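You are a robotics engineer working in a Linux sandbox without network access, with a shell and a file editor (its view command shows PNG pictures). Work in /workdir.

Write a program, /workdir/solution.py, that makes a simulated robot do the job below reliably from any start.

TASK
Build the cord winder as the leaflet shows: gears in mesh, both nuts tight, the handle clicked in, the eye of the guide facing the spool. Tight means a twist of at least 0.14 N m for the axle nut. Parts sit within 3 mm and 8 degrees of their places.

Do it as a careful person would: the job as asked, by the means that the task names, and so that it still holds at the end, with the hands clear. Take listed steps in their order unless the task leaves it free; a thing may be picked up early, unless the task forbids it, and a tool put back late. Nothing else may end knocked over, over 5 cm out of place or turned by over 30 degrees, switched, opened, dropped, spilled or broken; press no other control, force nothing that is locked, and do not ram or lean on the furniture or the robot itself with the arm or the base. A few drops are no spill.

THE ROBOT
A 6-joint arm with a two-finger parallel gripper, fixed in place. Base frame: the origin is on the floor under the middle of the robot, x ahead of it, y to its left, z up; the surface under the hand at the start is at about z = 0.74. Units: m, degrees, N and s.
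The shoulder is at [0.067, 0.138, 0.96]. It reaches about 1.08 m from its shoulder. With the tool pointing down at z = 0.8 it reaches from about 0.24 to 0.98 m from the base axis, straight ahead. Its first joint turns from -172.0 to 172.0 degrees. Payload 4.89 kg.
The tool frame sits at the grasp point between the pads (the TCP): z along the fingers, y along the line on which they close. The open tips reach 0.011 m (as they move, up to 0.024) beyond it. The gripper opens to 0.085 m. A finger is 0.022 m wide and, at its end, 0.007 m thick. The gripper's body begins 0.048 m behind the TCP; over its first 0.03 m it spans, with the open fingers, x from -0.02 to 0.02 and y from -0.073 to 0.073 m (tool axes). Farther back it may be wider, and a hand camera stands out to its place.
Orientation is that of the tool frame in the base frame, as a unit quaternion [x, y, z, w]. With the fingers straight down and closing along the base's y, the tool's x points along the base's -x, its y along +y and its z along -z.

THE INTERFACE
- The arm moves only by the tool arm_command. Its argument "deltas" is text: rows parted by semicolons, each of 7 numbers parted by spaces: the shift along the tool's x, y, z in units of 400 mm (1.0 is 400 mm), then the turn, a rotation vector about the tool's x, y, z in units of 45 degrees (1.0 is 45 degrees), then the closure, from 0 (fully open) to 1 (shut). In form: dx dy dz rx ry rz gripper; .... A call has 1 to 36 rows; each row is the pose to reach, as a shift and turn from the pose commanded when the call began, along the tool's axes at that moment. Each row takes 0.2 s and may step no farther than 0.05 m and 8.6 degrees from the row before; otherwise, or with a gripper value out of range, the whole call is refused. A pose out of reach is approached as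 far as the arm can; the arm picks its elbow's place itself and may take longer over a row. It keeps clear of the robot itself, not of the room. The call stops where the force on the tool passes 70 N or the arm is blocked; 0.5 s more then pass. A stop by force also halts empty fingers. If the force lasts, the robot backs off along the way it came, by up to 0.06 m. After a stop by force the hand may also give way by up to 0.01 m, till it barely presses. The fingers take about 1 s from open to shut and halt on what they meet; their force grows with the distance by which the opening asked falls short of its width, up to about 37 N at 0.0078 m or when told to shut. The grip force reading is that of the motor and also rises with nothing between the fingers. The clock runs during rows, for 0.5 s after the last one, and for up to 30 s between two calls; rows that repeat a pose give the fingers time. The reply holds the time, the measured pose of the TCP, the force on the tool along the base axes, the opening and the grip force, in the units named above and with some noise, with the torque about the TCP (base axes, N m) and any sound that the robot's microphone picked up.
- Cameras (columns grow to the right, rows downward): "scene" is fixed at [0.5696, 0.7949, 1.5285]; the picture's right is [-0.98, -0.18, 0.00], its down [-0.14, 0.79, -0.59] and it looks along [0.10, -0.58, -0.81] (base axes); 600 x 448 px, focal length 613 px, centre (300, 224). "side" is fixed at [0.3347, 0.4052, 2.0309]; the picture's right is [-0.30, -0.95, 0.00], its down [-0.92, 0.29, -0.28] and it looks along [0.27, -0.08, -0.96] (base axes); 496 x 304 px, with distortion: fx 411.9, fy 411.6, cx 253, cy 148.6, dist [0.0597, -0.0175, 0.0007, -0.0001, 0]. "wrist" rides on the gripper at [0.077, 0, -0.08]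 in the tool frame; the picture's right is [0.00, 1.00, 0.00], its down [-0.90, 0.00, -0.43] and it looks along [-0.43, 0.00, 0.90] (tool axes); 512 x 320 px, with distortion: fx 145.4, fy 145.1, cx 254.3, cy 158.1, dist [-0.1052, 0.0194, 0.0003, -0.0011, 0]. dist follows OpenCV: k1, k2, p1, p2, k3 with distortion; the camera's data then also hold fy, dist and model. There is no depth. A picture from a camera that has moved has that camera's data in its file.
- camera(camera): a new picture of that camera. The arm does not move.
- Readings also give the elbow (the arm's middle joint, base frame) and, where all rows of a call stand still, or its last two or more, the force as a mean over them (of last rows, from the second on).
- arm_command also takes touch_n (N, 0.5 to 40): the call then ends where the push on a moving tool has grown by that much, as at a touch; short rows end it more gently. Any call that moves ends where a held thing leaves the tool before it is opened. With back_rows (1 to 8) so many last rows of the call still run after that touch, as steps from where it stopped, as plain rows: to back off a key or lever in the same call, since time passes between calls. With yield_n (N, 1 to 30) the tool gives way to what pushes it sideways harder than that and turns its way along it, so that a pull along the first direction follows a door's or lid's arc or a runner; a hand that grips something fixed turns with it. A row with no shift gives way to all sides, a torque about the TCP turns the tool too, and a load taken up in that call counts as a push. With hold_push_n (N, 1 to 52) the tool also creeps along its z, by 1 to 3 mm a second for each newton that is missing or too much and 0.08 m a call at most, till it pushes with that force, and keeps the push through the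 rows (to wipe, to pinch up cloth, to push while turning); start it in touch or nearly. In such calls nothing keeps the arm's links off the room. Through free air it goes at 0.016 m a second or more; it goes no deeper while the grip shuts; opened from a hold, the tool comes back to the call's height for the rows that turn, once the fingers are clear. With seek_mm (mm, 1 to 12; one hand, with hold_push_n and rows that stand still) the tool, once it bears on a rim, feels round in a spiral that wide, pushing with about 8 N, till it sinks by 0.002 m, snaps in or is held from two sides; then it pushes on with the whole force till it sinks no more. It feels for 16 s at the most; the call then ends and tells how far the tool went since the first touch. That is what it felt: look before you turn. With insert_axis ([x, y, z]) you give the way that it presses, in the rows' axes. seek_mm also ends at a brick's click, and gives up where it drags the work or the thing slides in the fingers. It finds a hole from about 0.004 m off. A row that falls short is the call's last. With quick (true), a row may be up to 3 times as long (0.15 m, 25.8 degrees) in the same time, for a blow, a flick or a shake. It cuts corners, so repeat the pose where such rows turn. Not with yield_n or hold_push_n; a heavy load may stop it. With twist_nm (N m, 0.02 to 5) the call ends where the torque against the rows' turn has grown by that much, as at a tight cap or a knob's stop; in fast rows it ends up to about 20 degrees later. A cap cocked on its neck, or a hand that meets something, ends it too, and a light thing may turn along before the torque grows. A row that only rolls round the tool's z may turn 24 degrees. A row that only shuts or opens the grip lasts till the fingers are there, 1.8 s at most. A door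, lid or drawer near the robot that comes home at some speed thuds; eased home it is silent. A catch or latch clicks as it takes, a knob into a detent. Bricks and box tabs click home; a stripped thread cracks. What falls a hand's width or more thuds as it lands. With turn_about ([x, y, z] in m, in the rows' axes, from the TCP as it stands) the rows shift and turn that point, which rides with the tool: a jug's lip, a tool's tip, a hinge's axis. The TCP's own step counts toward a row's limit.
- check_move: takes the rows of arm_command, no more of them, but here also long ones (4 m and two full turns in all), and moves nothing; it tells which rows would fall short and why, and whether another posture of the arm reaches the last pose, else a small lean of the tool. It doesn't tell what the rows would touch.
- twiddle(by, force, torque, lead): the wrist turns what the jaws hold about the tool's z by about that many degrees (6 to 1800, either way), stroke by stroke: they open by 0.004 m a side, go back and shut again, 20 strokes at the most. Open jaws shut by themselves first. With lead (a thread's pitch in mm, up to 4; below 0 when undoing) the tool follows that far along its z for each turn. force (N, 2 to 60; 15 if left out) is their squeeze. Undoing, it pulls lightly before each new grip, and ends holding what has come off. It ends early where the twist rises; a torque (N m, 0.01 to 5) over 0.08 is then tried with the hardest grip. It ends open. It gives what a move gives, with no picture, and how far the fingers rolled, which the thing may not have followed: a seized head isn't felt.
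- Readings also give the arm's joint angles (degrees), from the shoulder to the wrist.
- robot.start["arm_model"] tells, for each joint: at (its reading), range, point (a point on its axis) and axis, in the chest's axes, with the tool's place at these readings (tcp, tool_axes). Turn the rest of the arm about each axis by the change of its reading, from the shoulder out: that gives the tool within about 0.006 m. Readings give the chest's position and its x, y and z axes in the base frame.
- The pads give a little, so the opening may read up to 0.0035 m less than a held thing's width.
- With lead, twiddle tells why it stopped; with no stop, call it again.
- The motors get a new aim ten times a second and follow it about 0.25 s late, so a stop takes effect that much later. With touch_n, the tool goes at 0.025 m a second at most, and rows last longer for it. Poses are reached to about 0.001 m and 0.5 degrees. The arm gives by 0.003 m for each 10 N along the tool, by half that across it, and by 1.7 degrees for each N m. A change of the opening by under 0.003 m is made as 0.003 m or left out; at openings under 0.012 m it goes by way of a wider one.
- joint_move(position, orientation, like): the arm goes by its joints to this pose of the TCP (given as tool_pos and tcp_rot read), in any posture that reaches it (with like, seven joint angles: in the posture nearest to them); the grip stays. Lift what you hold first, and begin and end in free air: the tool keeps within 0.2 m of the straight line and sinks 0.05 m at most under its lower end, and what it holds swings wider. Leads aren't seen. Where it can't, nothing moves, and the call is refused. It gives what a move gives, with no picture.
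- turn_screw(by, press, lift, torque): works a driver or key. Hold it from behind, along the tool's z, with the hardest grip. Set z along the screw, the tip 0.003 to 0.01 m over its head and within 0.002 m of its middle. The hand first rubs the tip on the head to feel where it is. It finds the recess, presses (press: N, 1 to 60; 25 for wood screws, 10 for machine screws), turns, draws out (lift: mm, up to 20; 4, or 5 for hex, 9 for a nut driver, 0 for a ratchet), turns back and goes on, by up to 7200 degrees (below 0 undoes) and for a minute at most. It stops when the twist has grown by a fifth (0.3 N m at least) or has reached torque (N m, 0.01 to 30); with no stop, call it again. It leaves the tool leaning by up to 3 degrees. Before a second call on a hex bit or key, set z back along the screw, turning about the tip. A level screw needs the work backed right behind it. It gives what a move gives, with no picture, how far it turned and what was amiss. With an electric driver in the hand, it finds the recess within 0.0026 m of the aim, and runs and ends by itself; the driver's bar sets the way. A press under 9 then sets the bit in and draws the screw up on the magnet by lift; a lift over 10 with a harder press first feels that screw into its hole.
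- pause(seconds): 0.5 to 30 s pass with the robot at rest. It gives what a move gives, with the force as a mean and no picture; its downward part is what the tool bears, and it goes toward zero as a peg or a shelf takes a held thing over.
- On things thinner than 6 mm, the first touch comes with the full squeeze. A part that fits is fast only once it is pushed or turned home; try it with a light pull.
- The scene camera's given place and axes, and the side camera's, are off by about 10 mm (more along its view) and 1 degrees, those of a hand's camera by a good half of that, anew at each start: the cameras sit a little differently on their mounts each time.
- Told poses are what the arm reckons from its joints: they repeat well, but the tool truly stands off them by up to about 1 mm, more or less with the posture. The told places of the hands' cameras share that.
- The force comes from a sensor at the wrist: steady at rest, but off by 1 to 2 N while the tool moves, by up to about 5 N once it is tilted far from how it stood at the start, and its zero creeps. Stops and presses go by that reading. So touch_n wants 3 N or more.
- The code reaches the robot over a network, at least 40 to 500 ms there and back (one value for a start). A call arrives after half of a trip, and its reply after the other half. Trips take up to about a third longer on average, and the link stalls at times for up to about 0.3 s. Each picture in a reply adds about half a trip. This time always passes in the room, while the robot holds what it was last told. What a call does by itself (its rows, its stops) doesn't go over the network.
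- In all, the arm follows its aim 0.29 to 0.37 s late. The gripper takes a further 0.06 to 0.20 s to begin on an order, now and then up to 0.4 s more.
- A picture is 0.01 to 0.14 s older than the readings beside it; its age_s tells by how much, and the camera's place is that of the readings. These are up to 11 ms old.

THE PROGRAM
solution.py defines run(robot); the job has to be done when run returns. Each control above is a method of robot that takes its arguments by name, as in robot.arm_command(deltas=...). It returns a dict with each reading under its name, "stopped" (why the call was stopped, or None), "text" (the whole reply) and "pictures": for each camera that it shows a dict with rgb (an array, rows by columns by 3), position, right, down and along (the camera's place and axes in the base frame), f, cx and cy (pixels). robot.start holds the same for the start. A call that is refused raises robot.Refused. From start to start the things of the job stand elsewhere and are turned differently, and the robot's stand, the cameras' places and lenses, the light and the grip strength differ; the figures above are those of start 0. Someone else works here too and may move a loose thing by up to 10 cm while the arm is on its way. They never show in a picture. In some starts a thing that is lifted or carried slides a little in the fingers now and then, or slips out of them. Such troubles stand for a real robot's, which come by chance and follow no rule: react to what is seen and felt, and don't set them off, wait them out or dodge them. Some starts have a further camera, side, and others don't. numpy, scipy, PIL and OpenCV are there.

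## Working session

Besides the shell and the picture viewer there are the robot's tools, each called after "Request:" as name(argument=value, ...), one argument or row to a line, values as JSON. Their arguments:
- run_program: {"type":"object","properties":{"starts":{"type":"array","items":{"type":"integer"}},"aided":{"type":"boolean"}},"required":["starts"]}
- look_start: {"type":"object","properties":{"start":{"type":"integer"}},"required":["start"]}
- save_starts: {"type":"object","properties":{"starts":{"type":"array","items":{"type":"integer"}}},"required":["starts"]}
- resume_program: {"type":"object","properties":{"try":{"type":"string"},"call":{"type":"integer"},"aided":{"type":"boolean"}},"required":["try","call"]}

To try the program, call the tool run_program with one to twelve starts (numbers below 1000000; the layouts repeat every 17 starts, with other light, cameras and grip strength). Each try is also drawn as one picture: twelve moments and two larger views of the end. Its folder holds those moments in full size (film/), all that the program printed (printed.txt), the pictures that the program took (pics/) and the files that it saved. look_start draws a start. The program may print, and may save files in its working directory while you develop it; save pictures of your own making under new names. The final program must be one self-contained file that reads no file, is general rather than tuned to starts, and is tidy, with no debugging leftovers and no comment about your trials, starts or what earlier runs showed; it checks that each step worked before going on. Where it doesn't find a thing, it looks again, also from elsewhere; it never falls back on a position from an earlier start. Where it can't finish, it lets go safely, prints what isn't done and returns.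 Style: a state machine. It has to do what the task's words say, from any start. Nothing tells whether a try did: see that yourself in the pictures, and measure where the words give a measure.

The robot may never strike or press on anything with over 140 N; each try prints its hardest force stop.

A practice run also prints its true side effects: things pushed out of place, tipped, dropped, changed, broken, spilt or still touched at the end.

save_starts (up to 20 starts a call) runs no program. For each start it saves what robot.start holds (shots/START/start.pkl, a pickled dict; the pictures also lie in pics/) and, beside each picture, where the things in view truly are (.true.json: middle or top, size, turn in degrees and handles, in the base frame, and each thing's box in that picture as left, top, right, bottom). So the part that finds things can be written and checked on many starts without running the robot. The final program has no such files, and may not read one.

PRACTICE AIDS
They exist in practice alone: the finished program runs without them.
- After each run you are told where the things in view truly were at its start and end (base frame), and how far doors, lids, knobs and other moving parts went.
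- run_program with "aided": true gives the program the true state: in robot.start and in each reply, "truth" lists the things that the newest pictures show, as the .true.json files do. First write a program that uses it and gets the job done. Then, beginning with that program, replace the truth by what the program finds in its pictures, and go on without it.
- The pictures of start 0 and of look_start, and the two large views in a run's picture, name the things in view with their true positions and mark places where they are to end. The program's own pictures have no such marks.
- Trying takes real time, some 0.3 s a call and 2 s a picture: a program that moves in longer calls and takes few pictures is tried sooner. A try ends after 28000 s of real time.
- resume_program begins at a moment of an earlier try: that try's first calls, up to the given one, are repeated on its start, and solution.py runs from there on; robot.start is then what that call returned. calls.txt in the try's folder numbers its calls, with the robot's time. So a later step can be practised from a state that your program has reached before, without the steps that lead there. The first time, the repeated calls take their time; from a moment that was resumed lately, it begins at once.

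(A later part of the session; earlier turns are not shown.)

View /tmp/a.png

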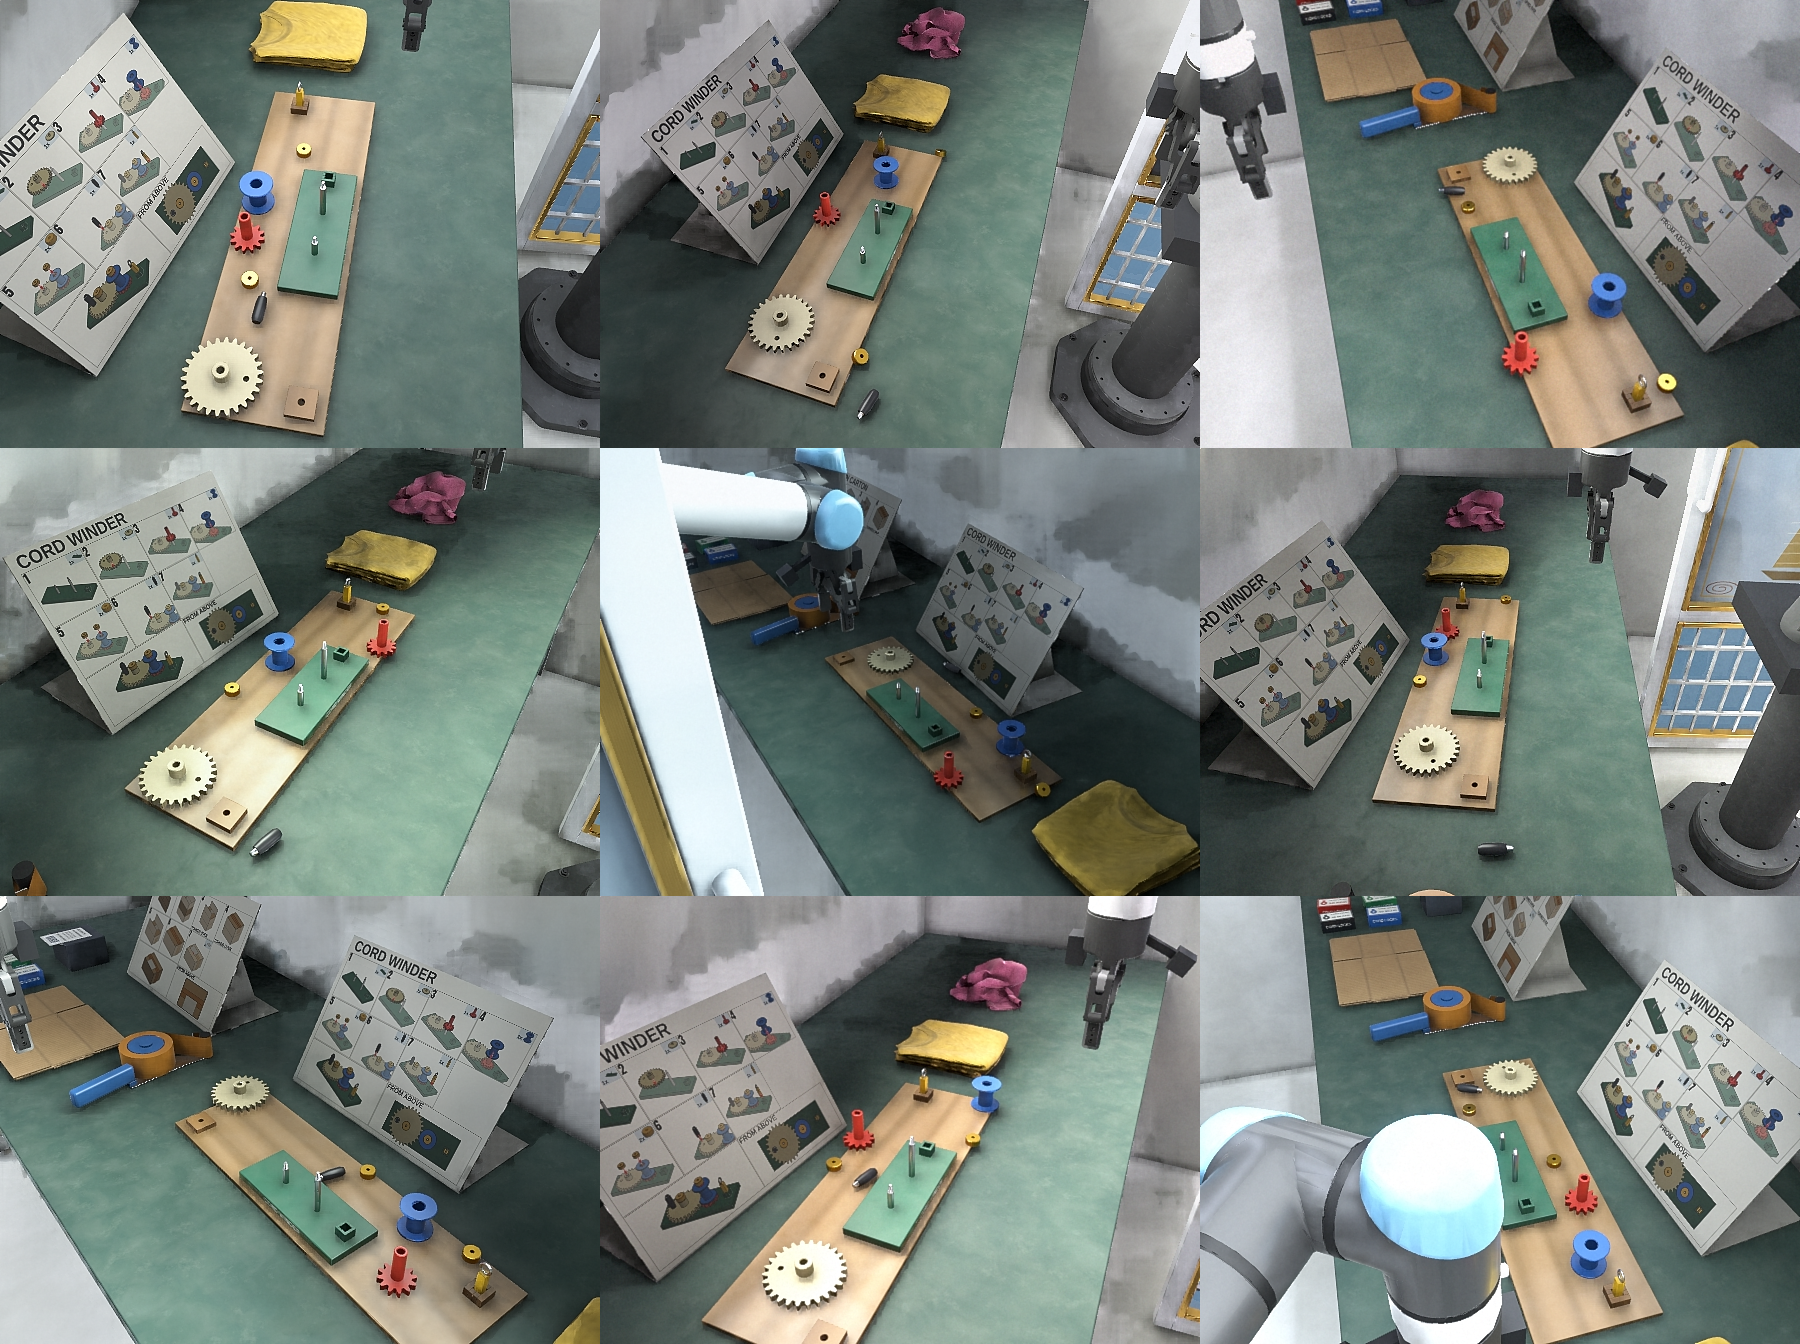

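View /tmp/b.png

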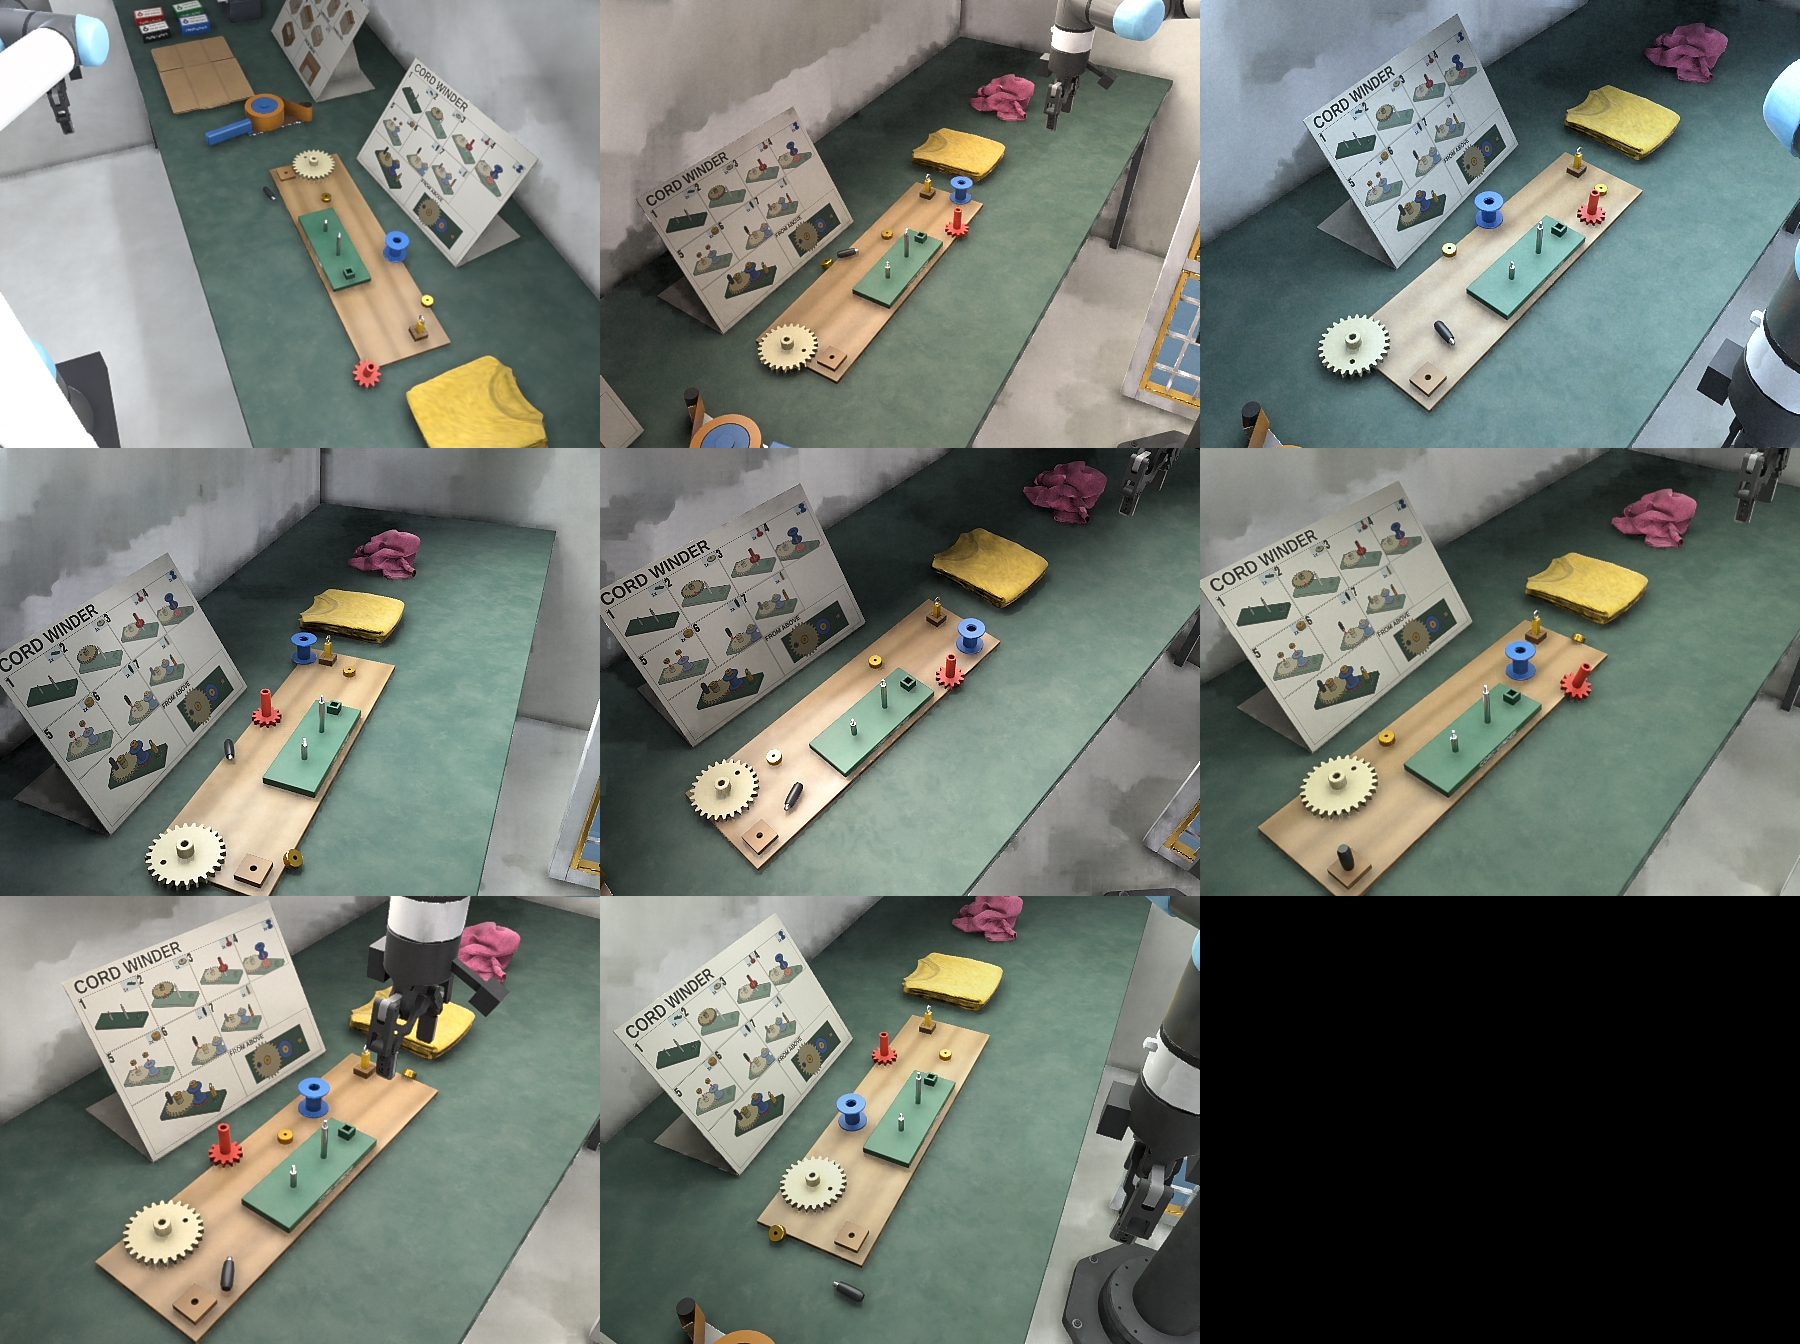

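```bash
mkdir -p /workdir/dev && cd /workdir && cat > dev/base0.py <<'EOF'
import numpy as np, cv2, pickle, time
from scipy.spatial.transform import Rotation as Rot
DOWN = np.diag([-1.,1.,-1.])
def rz(d): return Rot.from_euler('z',d,degrees=True).as_matrix()
def ry(d): return Rot.from_euler('y',d,degrees=True).as_matrix()
def rx(d): return Rot.from_euler('x',d,degrees=True).as_matrix()
class Arm:
    def __init__(s, robot):
        s.r=robot; s.last=robot.start
        s.p=np.array(s.last['tool_pos']); s.R=Rot.from_quat(s.last['tcp_rot']).as_matrix(); s.g=0.
    def rows(s, poses):
        out=[]
        for p,R,g in poses:
            d=s.R.T@(p-s.p)/0.4; v=Rot.from_matrix(s.R.T@R).as_rotvec(degrees=True)/45
            out.append(' '.join('%.6f'%x for x in (*d,*v,g)))
        return '; '.join(out)
    def go(s,p=None,R=None,g=None,step=0.04,ang=8,hold=0,**kw):
        p=s.p if p is None else np.array(p,float); R=s.R if R is None else R; g=s.g if g is None else g
        v=Rot.from_matrix(s.R.T@R).as_rotvec()
        n=max(1,int(np.ceil(max(np.linalg.norm(p-s.p)/step,np.degrees(np.linalg.norm(v))/ang))))
        poses=[(s.p+(p-s.p)*i/n,s.R@Rot.from_rotvec(v*i/n).as_matrix(),g) for i in range(1,n+1)]
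        poses+= [poses[-1]]*hold
        while poses:
            ch,poses=poses[:36],poses[36:]
            s.last=s.r.arm_command(deltas=s.rows(ch),**kw)
            s.p,s.R,s.g=ch[-1]
            if s.last['stopped']:
                s.p=np.array(s.last['tool_pos']); break
        return s.last
EOF
cat dev/base0.py > solution.py; cat >> solution.py <<'EOF'
def run(robot):
    a=Arm(robot)
    def shot(n):
        t=time.time()
        r=robot.camera(camera='wrist'); print(n, r['tool_pos'], r['tcp_rot'], a.p, time.time()-t)
        return r
    t=time.time()
    r=a.go([0.66,0.25,0.98],ry(-35)@DOWN); print(r['text'], r.keys(), r['pictures'].keys(), time.time()-t)
    r=shot('leaf'); print(r['text'])
    for y in (0.35,0.25,0.15):
        a.go([0.80,y,0.98],ry(-35)@DOWN); shot('leaf')
    for y in (0.15,0.25,0.35):
        a.go([0.78,y,0.90],ry(-25)@DOWN); shot('leaf')
    a.go([0.72,0.35,0.92],DOWN)
    for n,(x,y,z) in dict(large=(0.738,0.507,0.80),small=(0.756,0.281,0.835),spool=(0.756,0.205,0.82),guide=(0.727,-0.02,0.835),nut=(0.701,0.087,0.785),handle=(0.71,0.398,0.79),socket=(0.647,0.16,0.865),axle=(0.647,0.25,0.865)).items():
        a.go([x+0.02,y,0.9]); a.go([x+0.02,y,z]); shot(n); a.go([x+0.02,y,0.9])
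    robot.camera(camera='scene')
EOF
```

```text
(no output)
```

Request:
run_program(
  starts=[0],
  aided=true,
)

```text
start 0: the program crashed; ended at 2 s after 2 calls; force stops 0; side effects: none; picture: runs/002_start0/film.png
truly, at the start (base frame, m): large gear middle [0.738, 0.507, 0.763], turned 1.0 degrees; small gear middle [0.756, 0.281, 0.78], turned 14.0 degrees; cord spool middle [0.756, 0.205, 0.773], turned 84.0 degrees; cord guide middle [0.727, -0.02, 0.781], turned 0.0 degrees; axle nut middle [0.735, 0.355, 0.755], turned 134.0 degrees; axle nut middle [0.701, 0.087, 0.755], turned 119.0 degrees; crank handle middle [0.71, 0.398, 0.757], turned -142.0 degrees; winder base middle [0.647, 0.25, 0.794], turned -90.0 degrees; winder board middle [0.687, 0.25, 0.751], turned -90.0 degrees
truly, at the end (base frame, m): large gear middle [0.738, 0.507, 0.763], turned 1.0 degrees; small gear middle [0.756, 0.281, 0.78], turned 14.0 degrees; cord spool middle [0.756, 0.205, 0.773], turned 84.0 degrees; cord guide middle [0.727, -0.02, 0.781], turned 0.0 degrees; axle nut middle [0.735, 0.355, 0.755], turned 134.0 degrees; axle nut middle [0.701, 0.087, 0.755], turned 119.0 degrees; crank handle middle [0.71, 0.398, 0.757], turned -142.0 degrees; winder base middle [0.647, 0.25, 0.794], turned -90.0 degrees; winder board middle [0.687, 0.25, 0.751], turned -90.0 degrees; winder leaflet middle [0.956, 0.307, 0.873], turned -103.0 degrees
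time: 1.8
tool_pos: [0.6599, 0.2498, 0.9803]
tcp_rot: [0.003, 0.954, 0.0, 0.3]
force: [-0.1, 0.7, 0.4]
torque: [-0.08, 0.05, -0.11]
gripper_width: 0.0853
finger_force: 0.1
joint angles: [13.7, 16.2, 0.0, 112.5, 162.9, 97.9, 11.6]
elbow: [0.174, 0.0351, 1.3681]
joints allow a turn about the tool's z of: [160.0, -180.0]
chest position: [0.0, 0.0, 0.9598]
chest axes: [[1.0, 0.0001, 0.0], [-0.0001, 1.0, 0.0], [0.0, 0.0, 1.0]] dict_keys(['stopped', 'text', 'time', 'tool_pos', 'tcp_rot', 'force', 'torque', 'gripper_width', 'finger_force', 'joint angles', 'elbow', "joints allow a turn about the tool's z of", 'chest position', 'chest axes', 'truth', 'pictures']) dict_keys([]) 1.166734218597412
Traceback (most recent call last):
  File "solution.py", line 38, in run
    r=shot('leaf'); print(r['text'])
  File "solution.py", line 34, in shot
    r=robot.camera(camera='wrist'); print(n, r['tool_pos'], r['tcp_rot'], a.p, time.time()-t)
                                             ~^^^^^^^^^^^^
KeyError: 'tool_pos'
```

```bash
cd /workdir && sed -i "s/print(n, r\['tool_pos'\], r\['tcp_rot'\], a.p, time.time()-t)/print(n, a.last['tool_pos'], a.last['tcp_rot'], a.p, time.time()-t)/; s/r=shot('leaf'); print(r\['text'\])/r=shot('leaf'); print(r['text'], r.keys())/" solution.py
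```

```text
(no output)
```

Request:
run_program(
  starts=[0],
  aided=true,
)

```text
start 0: the program ran to its end; ended at 57 s after 48 calls; force stops 0; side effects: none; picture: runs/003_start0/film.png
truly, at the start (base frame, m): large gear middle [0.738, 0.507, 0.763], turned 1.0 degrees; small gear middle [0.756, 0.281, 0.78], turned 14.0 degrees; cord spool middle [0.756, 0.205, 0.773], turned 84.0 degrees; cord guide middle [0.727, -0.02, 0.781], turned 0.0 degrees; axle nut middle [0.735, 0.355, 0.755], turned 134.0 degrees; axle nut middle [0.701, 0.087, 0.755], turned 119.0 degrees; crank handle middle [0.71, 0.398, 0.757], turned -142.0 degrees; winder base middle [0.647, 0.25, 0.794], turned -90.0 degrees; winder board middle [0.687, 0.25, 0.751], turned -90.0 degrees
truly, at the end (base frame, m): large gear middle [0.738, 0.507, 0.763], turned 1.0 degrees; small gear middle [0.756, 0.281, 0.78], turned 14.0 degrees; cord spool middle [0.756, 0.205, 0.773], turned 84.0 degrees; cord guide middle [0.727, -0.02, 0.781], turned 0.0 degrees; axle nut middle [0.735, 0.355, 0.755], turned 134.0 degrees; axle nut middle [0.701, 0.087, 0.755], turned 119.0 degrees; crank handle middle [0.71, 0.398, 0.757], turned -142.0 degrees; winder base middle [0.647, 0.25, 0.794], turned -90.0 degrees; winder board middle [0.687, 0.25, 0.751], turned -90.0 degrees; winder leaflet middle [0.956, 0.307, 0.873], turned -103.0 degrees
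time: 1.9
tool_pos: [0.6599, 0.2502, 0.9802]
tcp_rot: [0.001, 0.954, 0.001, 0.3]
force: [-0.2, 0.9, 0.2]
torque: [-0.11, 0.01, -0.1]
gripper_width: 0.0853
finger_force: 0.1
joint angles: [13.6, 16.3, 0.0, 112.5, 163.0, 97.7, 11.3]
elbow: [0.174, 0.0351, 1.3681]
joints allow a turn about the tool's z of: [160.0, -180.0]
chest position: [-0.0001, 0.0, 0.9598]
chest axes: [[1.0, 0.0001, 0.0001], [-0.0001, 1.0, 0.0], [-0.0001, 0.0, 1.0]] dict_keys(['stopped', 'text', 'time', 'tool_pos', 'tcp_rot', 'force', 'torque', 'gripper_width', 'finger_force', 'joint angles', 'elbow', "joints allow a turn about the tool's z of", 'chest position', 'chest axes', 'truth', 'pictures']) dict_keys([]) 1.2300786972045898
leaf [0.6599, 0.2502, 0.9802] [0.001, 0.954, 0.001, 0.3] [0.66 0.25 0.98] 0.5963397026062012
taken dict_keys(['stopped', 'text', 'taken', 'truth', 'pictures'])
leaf [0.7998, 0.3497, 0.9802] [0.0, 0.954, 0.001, 0.301] [0.8  0.35 0.98] 0.46753954887390137
leaf [0.8005, 0.2499, 0.9802] [-0.001, 0.953, 0.002, 0.301] [0.8  0.25 0.98] 0.5450818538665771
leaf [0.8003, 0.1493, 0.9806] [-0.001, 0.953, 0.002, 0.301] [0.8  0.15 0.98] 0.48056578636169434
leaf [0.7802, 0.1495, 0.9007] [-0.001, 0.977, 0.0, 0.215] [0.78 0.15 0.9 ] 0.5146462917327881
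leaf [0.7802, 0.2495, 0.9007] [-0.001, 0.977, 0.0, 0.215] [0.78 0.25 0.9 ] 0.5442514419555664
leaf [0.7801, 0.3494, 0.9004] [-0.001, 0.977, 0.0, 0.215] [0.78 0.35 0.9 ] 0.4530611038208008
large [0.7588, 0.5067, 0.7999] [0.002, 1.0, -0.002, 0.0] [0.758 0.507 0.8  ] 0.5018980503082275
small [0.7764, 0.281, 0.8352] [0.001, 1.0, -0.001, 0.0] [0.776 0.281 0.835] 0.5104601383209229
spool [0.7763, 0.2048, 0.8203] [0.001, 1.0, -0.001, 0.0] [0.776 0.205 0.82 ] 0.5356149673461914
guide [0.7474, -0.0202, 0.8353] [0.001, 1.0, -0.001, 0.001] [ 0.747 -0.02   0.835] 0.569432258605957
nut [0.7213, 0.0866, 0.7854] [0.001, 1.0, -0.001, 0.0] [0.721 0.087 0.785] 0.518707275390625
handle [0.7303, 0.398, 0.7901] [0.001, 1.0, -0.001, 0.0] [0.73  0.398 0.79 ] 0.5640017986297607
socket [0.6672, 0.16, 0.8654] [0.001, 1.0, -0.001, 0.0] [0.667 0.16  0.865] 0.5520179271697998
axle [0.6675, 0.25, 0.865] [0.001, 1.0, -0.001, 0.0] [0.667 0.25  0.865] 0.4639139175415039
```

```bash
cd /workdir && ls runs/003_start0 runs/003_start0/pics; head -12 runs/003_start0/calls.txt | cut -c1-200; cat > dev/mos.py <<'EOF'
import sys,cv2,numpy as np
def mosaic(ims,cols,out,scale=1,crop=None):
    ims=[cv2.imread(i) if isinstance(i,str) else i for i in ims]
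    if crop: ims=[i[crop[1]:crop[3],crop[0]:crop[2]] for i in ims]
    ims=[cv2.resize(i,None,fx=scale,fy=scale,interpolation=cv2.INTER_CUBIC) for i in ims]
    h=max(i.shape[0] for i in ims); w=max(i.shape[1] for i in ims)
    ims=[cv2.copyMakeBorder(i,0,h-i.shape[0],0,w-i.shape[1],cv2.BORDER_CONSTANT) for i in ims]
    while len(ims)%cols: ims.append(ims[0]*0)
    cv2.imwrite(out,np.vstack([np.hstack(ims[i:i+cols]) for i in range(0,len(ims),cols)]))
if __name__=='__main__':
    a=sys.argv[1:]; crop=None
    if a[0].startswith('c'): crop=[int(x) for x in a.pop(0)[1:].split(',')]
    mosaic(a[2:],int(a[0]),'/tmp/a.png',float(a[1]),crop)
EOF
python3 dev/mos.py 2 1.5 $(ls runs/003_start0/pics/*wrist.png | sed -n 3,8p)
```

```text
runs/003_start0:
calls.txt
film
film.png
pics
printed.txt
solution.py

runs/003_start0/pics:
000_scene.json
000_scene.png
000_side.json
000_side.png
000_wrist.json
000_wrist.png
002_wrist.json
002_wrist.png
004_wrist.json
004_wrist.png
007_wrist.json
007_wrist.png
009_wrist.json
009_wrist.png
011_wrist.json
011_wrist.png
014_wrist.json
014_wrist.png
016_wrist.json
016_wrist.png
021_wrist.json
021_wrist.png
026_wrist.json
026_wrist.png
031_wrist.json
031_wrist.png
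036_wrist.json
036_wrist.png
040_wrist.json
040_wrist.png
046_wrist.json
046_wrist.png
051_wrist.json
051_wrist.png
055_wrist.json
055_wrist.png
058_scene.json
058_scene.png
1 1.9 s arm_command
2 2.2 s camera
3 4.3 s arm_command
4 4.5 s camera
5 6.2 s arm_command
6 6.4 s camera
7 8.1 s arm_command
8 8.3 s camera
9 10.0 s arm_command
10 10.2 s camera
11 11.9 s arm_command
12 12.2 s camera
```

View /tmp/a.png

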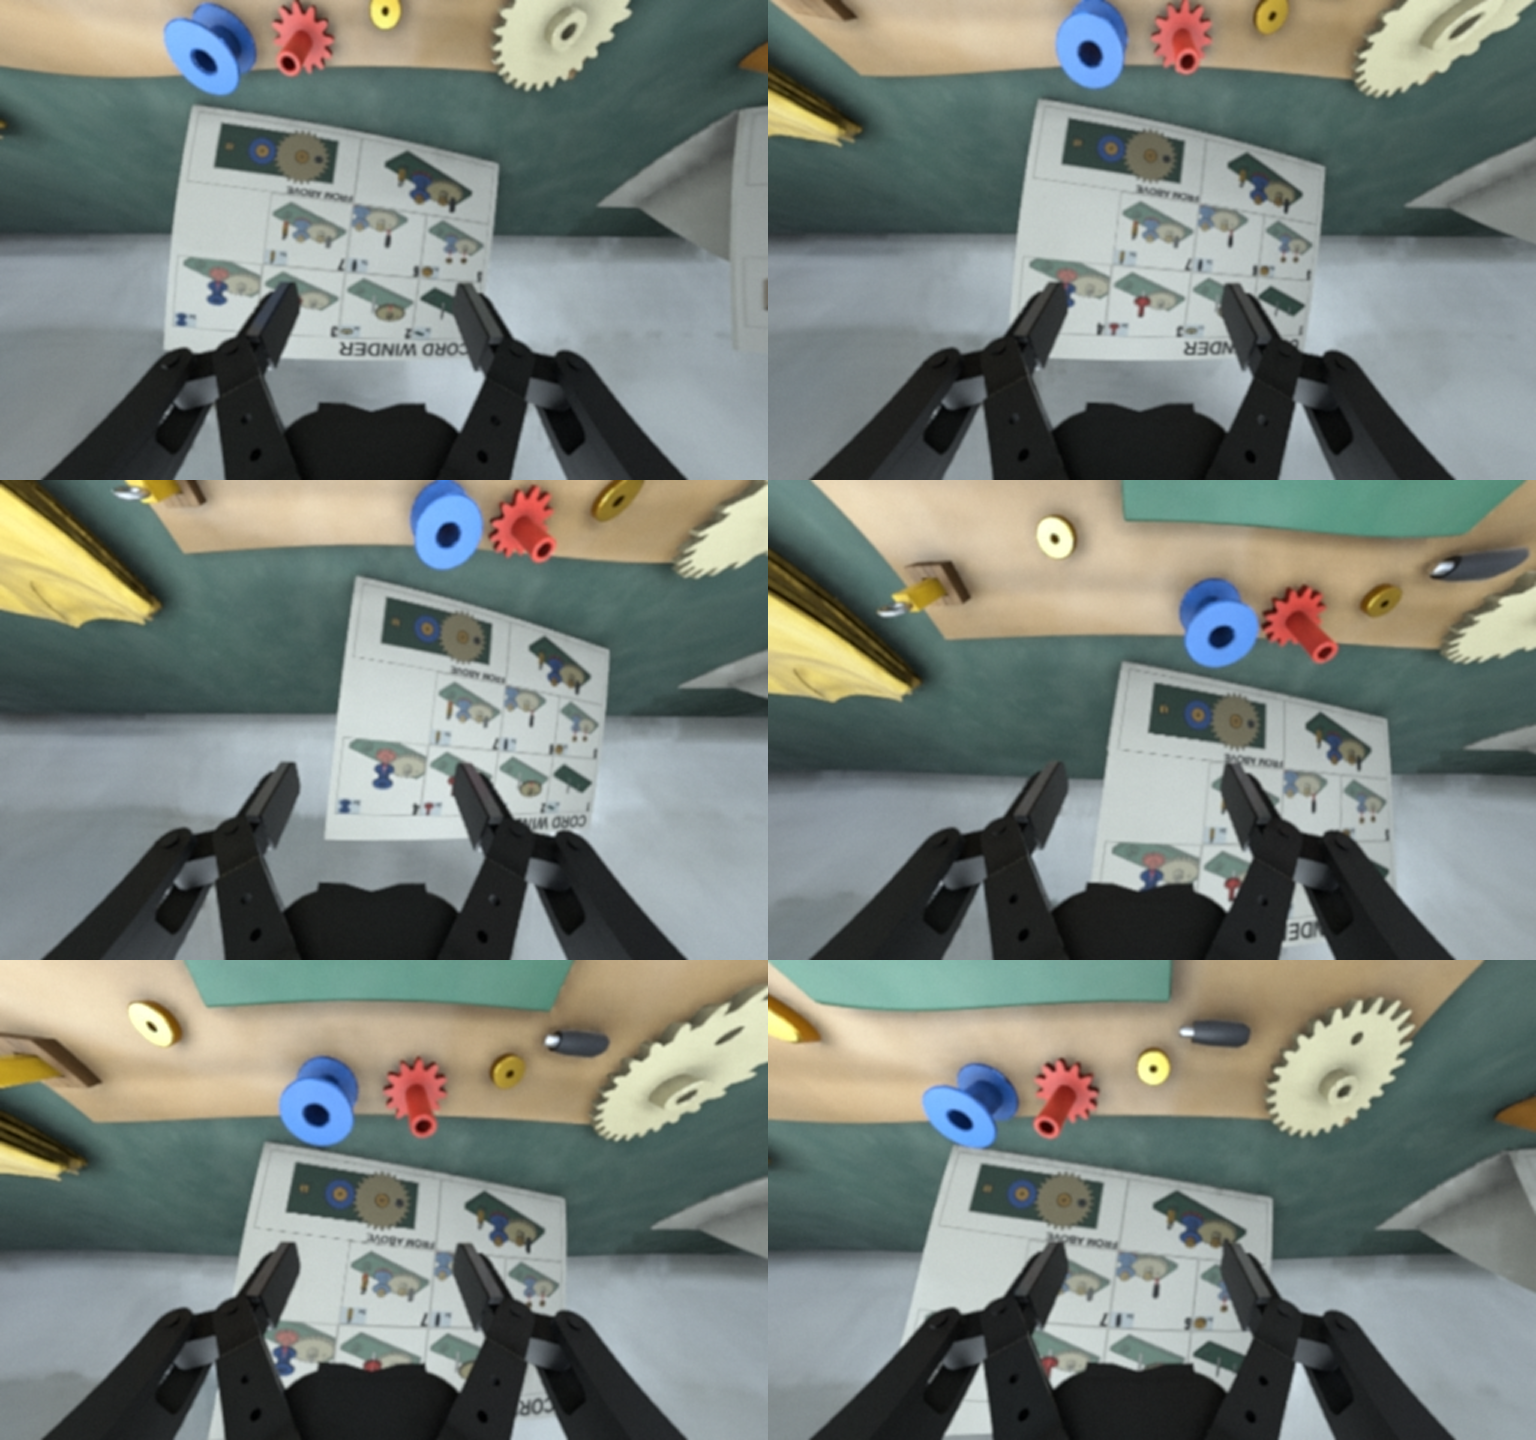

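```bash
cd /workdir && python3 -c "
import cv2,numpy as np
W,H=1200,900
dst=np.float32([[0,0],[W,0],[W,H],[0,H]])
def rect(s,c):
    im=cv2.imread(f'shots/{s}/pics/000_scene.png')
    return im,cv2.getPerspectiveTransform(np.float32(c),dst)
L=[rect(15,[[62,86],[268,4],[326,156],[152,266]]),rect(3,[[3,99],[217,21],[279,168],[112,284]]),rect(11,[[103,119],[260,14],[318,146],[196,268]]),rect(6,[[354,39],[554,127],[462,296],[294,181]]),rect(16,[[15,125],[193,17],[253,144],[138,279]]),rect(14,[[-2,128],[198,33],[275,177],[112,303]])]
ref=cv2.warpPerspective(L[0][0],L[0][1],(W,H),flags=cv2.INTER_CUBIC)
def nrm(i):
    i=i.astype(np.float32); return i/ cv2.GaussianBlur(cv2.dilate(i,np.ones((61,61))),(0,0),60)
acc=[nrm(ref)]
for im,M in L[1:]:
    r=nrm(cv2.warpPerspective(im,M,(W,H),flags=cv2.INTER_CUBIC))
    w=np.eye(3,dtype=np.float32)
    for sg in (8,3,1):
        _,w=cv2.findTransformECC(cv2.GaussianBlur(acc[0].mean(2),(0,0),sg),cv2.GaussianBlur(r.mean(2),(0,0),sg),w,cv2.MOTION_HOMOGRAPHY,(3,40,1e-5),None,1)
    print(_)
    acc.append(cv2.warpPerspective(r,w,(W,H),flags=cv2.INTER_CUBIC|cv2.WARP_INVERSE_MAP))
m=np.mean(acc,0); m=m+1.2*(m-cv2.GaussianBlur(m,(0,0),4))
cv2.imwrite('/tmp/b.png',np.clip(m*260,0,255).astype(np.uint8))
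"; python3 dev/mos.py c156,70,356,240 4 2.3 $(ls runs/003_start0/pics/*wrist.png | sed -n 9,16p)
```

```text
0.9681917997670085
0.974310093961192
0.9625465448476289
0.984273550136938
0.98856916556103
```

View /tmp/b.png

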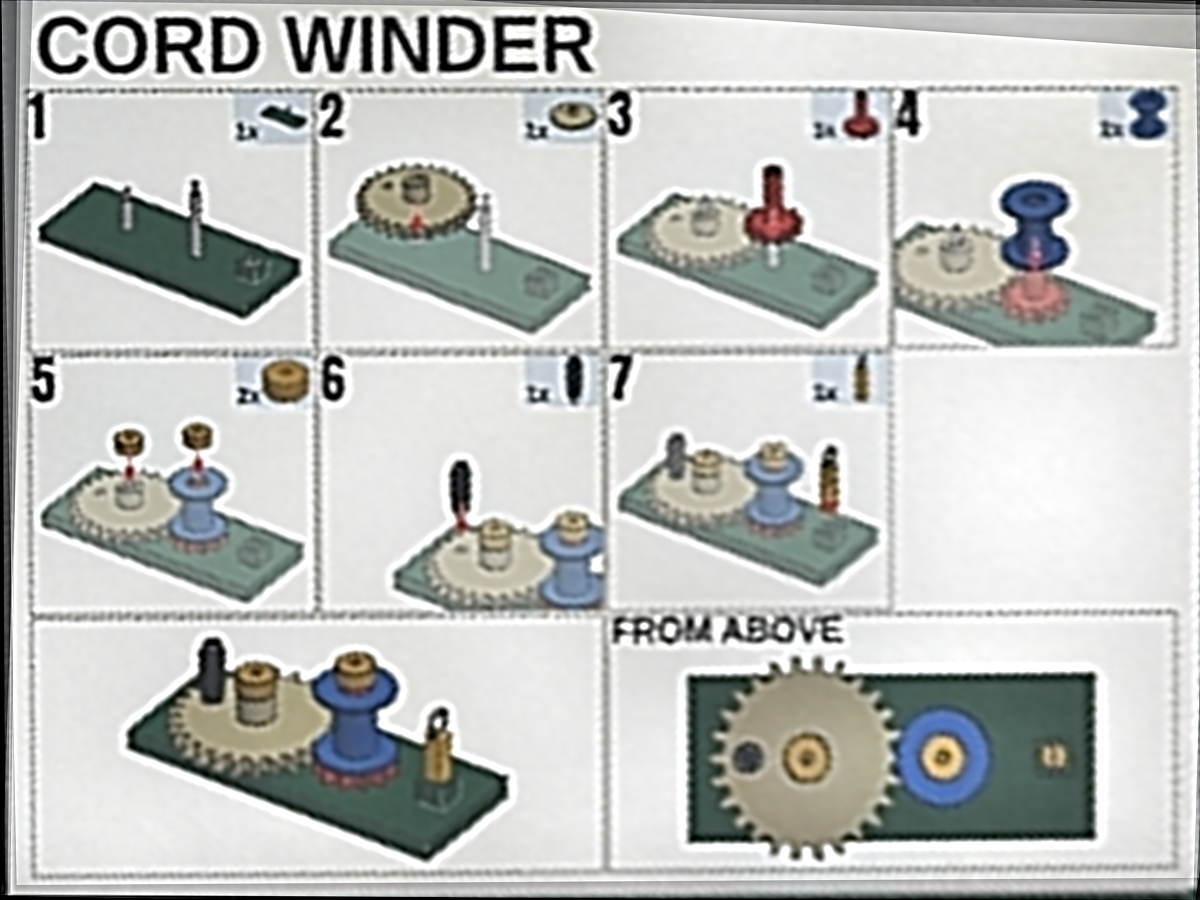

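View /tmp/a.png

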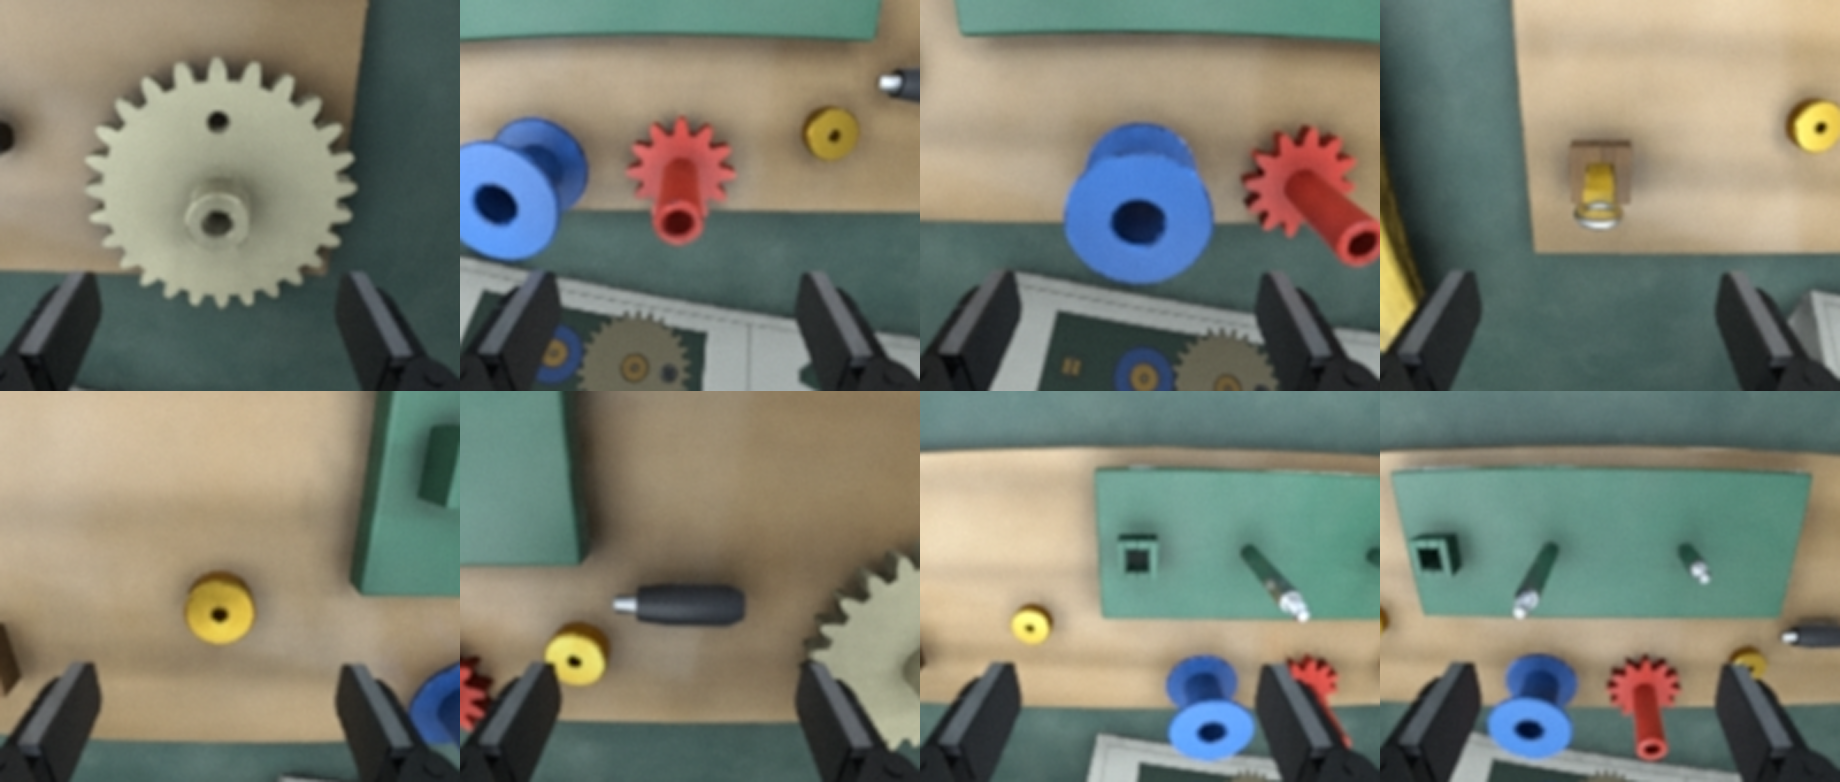

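View /workdir/runs/003_start0/film.png

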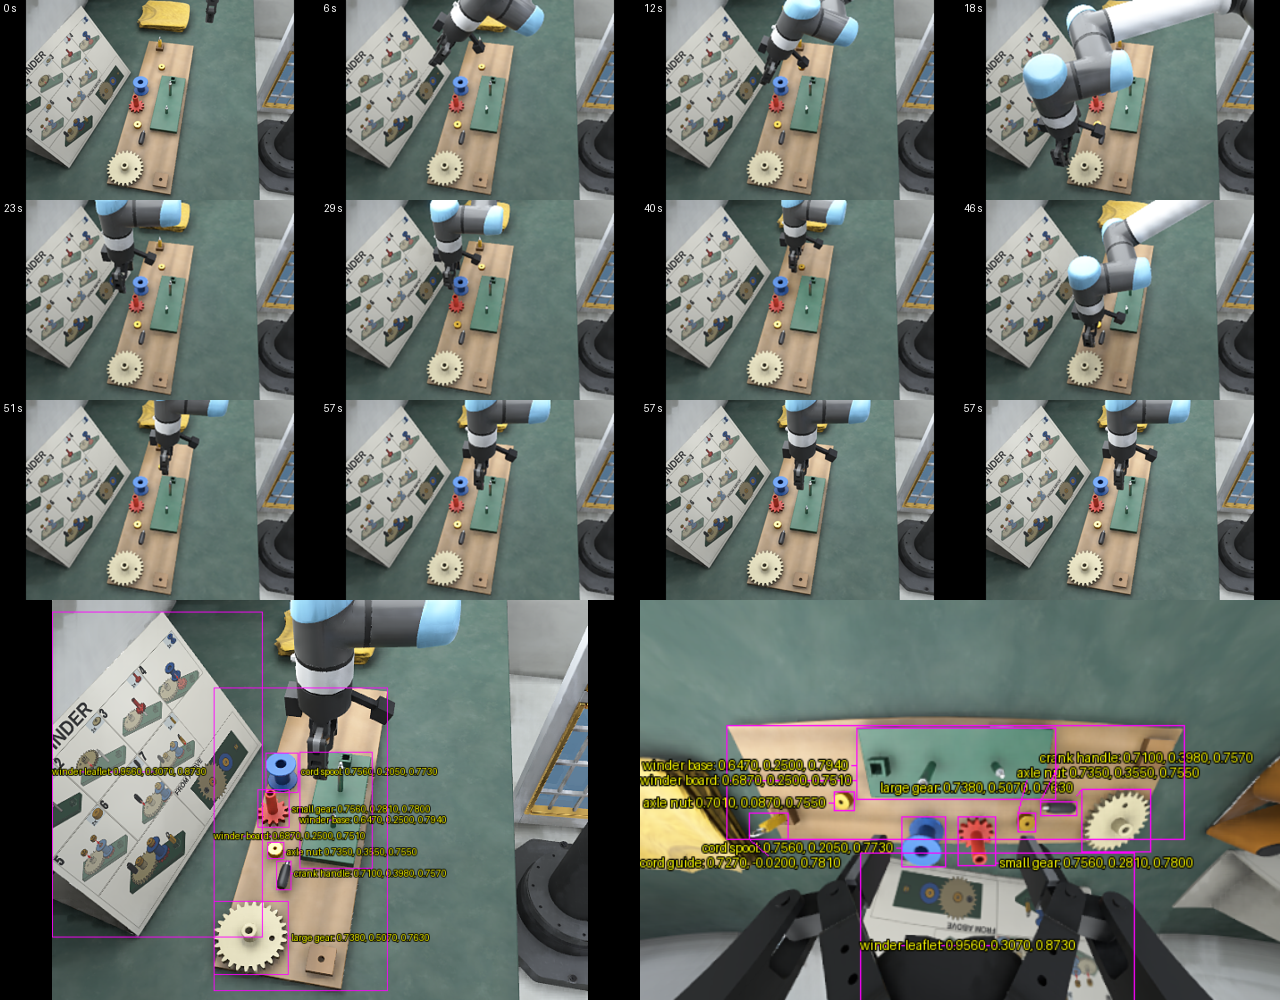

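```bash
cd /workdir && python3 dev/mos.py 4 0.9 $(for s in $(seq 1 16); do echo shots/$s/pics/000_wrist.png; done); python3 -c "
import pickle,numpy as np
from scipy.spatial.transform import Rotation as R
np.set_printoptions(precision=4,suppress=True)
for s in range(17):
    d=pickle.load(open(f'shots/{s}/start.pkl','rb')); w=d['pictures']['wrist']
    M=R.from_quat(d['tcp_rot']).as_matrix()
    print(s,w['f'],w['fy'],w['cx'],w['cy'],w['dist'],M.T@(w['position']-d['tool_pos']),M.T@w['along'],d['chest position'],d['joint angles'])
"
```

```text
0 145.4 145.1 254.3 158.1 [-0.1052  0.0194  0.0003 -0.0011  0.    ] [ 0.0772  0.0004 -0.0803] [-0.4316 -0.0016  0.902 ] [0.0, 0.0, 0.9598] [-3.0, 0.3, 0.0, 103.1, 103.5, 90.0, -2.9]
1 145.4 145.1 254.3 158.1 [-0.1052  0.0194  0.0003 -0.0011  0.    ] [ 0.0767 -0.0002 -0.0803] [-0.4322 -0.0012  0.9017] [0.0, 0.0001, 0.96] [38.0, -12.9, 0.0, 107.7, 94.9, 89.9, 37.9]
2 145.4 145.1 254.3 158.1 [-0.1052  0.0194  0.0003 -0.0011  0.    ] [ 0.0777  0.     -0.0802] [-0.4315  0.0015  0.9021] [-0.0001, 0.0, 0.9599] [21.4, -13.1, 0.0, 119.9, 106.7, 89.9, 21.4]
3 145.4 145.1 254.3 158.1 [-0.1052  0.0194  0.0003 -0.0011  0.    ] [ 0.077   0.0002 -0.0803] [-0.4298 -0.0007  0.9029] [0.0, 0.0, 0.9599] [-20.1, 1.6, 0.0, 104.3, 105.9, 90.0, -20.1]
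4 145.4 145.1 254.3 158.1 [-0.1052  0.0194  0.0003 -0.0011  0.    ] [ 0.0771  0.0004 -0.0802] [-0.4316  0.0001  0.902 ] [0.0, -0.0002, 0.9601] [12.4, 3.4, 0.0, 106.0, 109.3, 90.0, 12.4]
5 145.4 145.1 254.3 158.1 [-0.1052  0.0194  0.0003 -0.0011  0.    ] [ 0.0768 -0.0003 -0.0802] [-0.4309 -0.0018  0.9024] [0.0, -0.0001, 0.9598] [-1.8, 2.5, 0.0, 104.8, 107.4, 89.8, -1.8]
6 145.4 145.1 254.3 158.1 [-0.1052  0.0194  0.0003 -0.0011  0.    ] [ 0.0772  0.0006 -0.0804] [-0.4312 -0.0005  0.9022] [-0.0, -0.0, 0.9599] [48.1, 15.4, 0.0, 85.3, 100.7, 90.0, 48.1]
7 145.4 145.1 254.3 158.1 [-0.1052  0.0194  0.0003 -0.0011  0.    ] [ 0.0771  0.0002 -0.0803] [-0.4298 -0.0001  0.9029] [-0.0, 0.0, 0.9601] [2.5, 0.4, 0.0, 109.1, 109.6, 90.0, 2.5]
8 145.4 145.1 254.3 158.1 [-0.1052  0.0194  0.0003 -0.0011  0.    ] [ 0.0764  0.0005 -0.0806] [-0.4313 -0.0005  0.9022] [0.0, 0.0, 0.96] [-35.3, -0.4, 0.0, 111.6, 111.2, 90.0, -35.4]
9 145.4 145.1 254.3 158.1 [-0.1052  0.0194  0.0003 -0.0011  0.    ] [ 0.077   0.0005 -0.0801] [-0.4313 -0.0012  0.9022] [0.0, -0.0001, 0.96] [58.5, 3.2, 0.0, 96.0, 99.2, 90.0, 58.5]
10 145.4 145.1 254.3 158.1 [-0.1052  0.0194  0.0003 -0.0011  0.    ] [ 0.0767 -0.0003 -0.0803] [-0.4311 -0.0007  0.9023] [-0.0001, -0.0001, 0.96] [-22.8, -0.7, 0.0, 107.7, 107.0, 89.9, -23.0]
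11 145.4 145.1 254.3 158.1 [-0.1052  0.0194  0.0003 -0.0011  0.    ] [ 0.0776 -0.0001 -0.0802] [-0.4315 -0.0008  0.9021] [-0.0001, 0.0001, 0.96] [58.6, 7.2, 0.0, 94.5, 101.8, 90.0, 58.4]
12 145.4 145.1 254.3 158.1 [-0.1052  0.0194  0.0003 -0.0011  0.    ] [ 0.0767  0.0002 -0.0805] [-0.4291 -0.0008  0.9033] [0.0001, -0.0, 0.9598] [49.1, -3.1, 0.0, 112.8, 109.8, 90.0, 49.0]
13 145.4 145.1 254.3 158.1 [-0.1052  0.0194  0.0003 -0.0011  0.    ] [ 0.0769  0.0004 -0.0803] [-0.4308 -0.0008  0.9025] [0.0001, 0.0001, 0.9599] [-39.2, -1.2, 0.0, 102.4, 101.1, 90.1, -39.2]
14 145.4 145.1 254.3 158.1 [-0.1052  0.0194  0.0003 -0.0011  0.    ] [ 0.0766 -0.0003 -0.0803] [-0.4292  0.0002  0.9032] [0.0001, 0.0001, 0.96] [-39.9, 3.7, 0.0, 101.7, 105.5, 90.0, -40.0]
15 145.4 145.1 254.3 158.1 [-0.1052  0.0194  0.0003 -0.0011  0.    ] [ 0.077   0.0002 -0.0801] [-0.43   -0.0017  0.9028] [0.0002, -0.0001, 0.9599] [14.0, -2.0, 0.0, 108.7, 106.7, 90.0, 14.0]
16 145.4 145.1 254.3 158.1 [-0.1052  0.0194  0.0003 -0.0011  0.    ] [ 0.0767 -0.0004 -0.0807] [-0.4298 -0.0006  0.9029] [0.0, 0.0001, 0.9601] [47.8, 3.5, 0.0, 102.0, 105.6, 90.1, 47.8]
```

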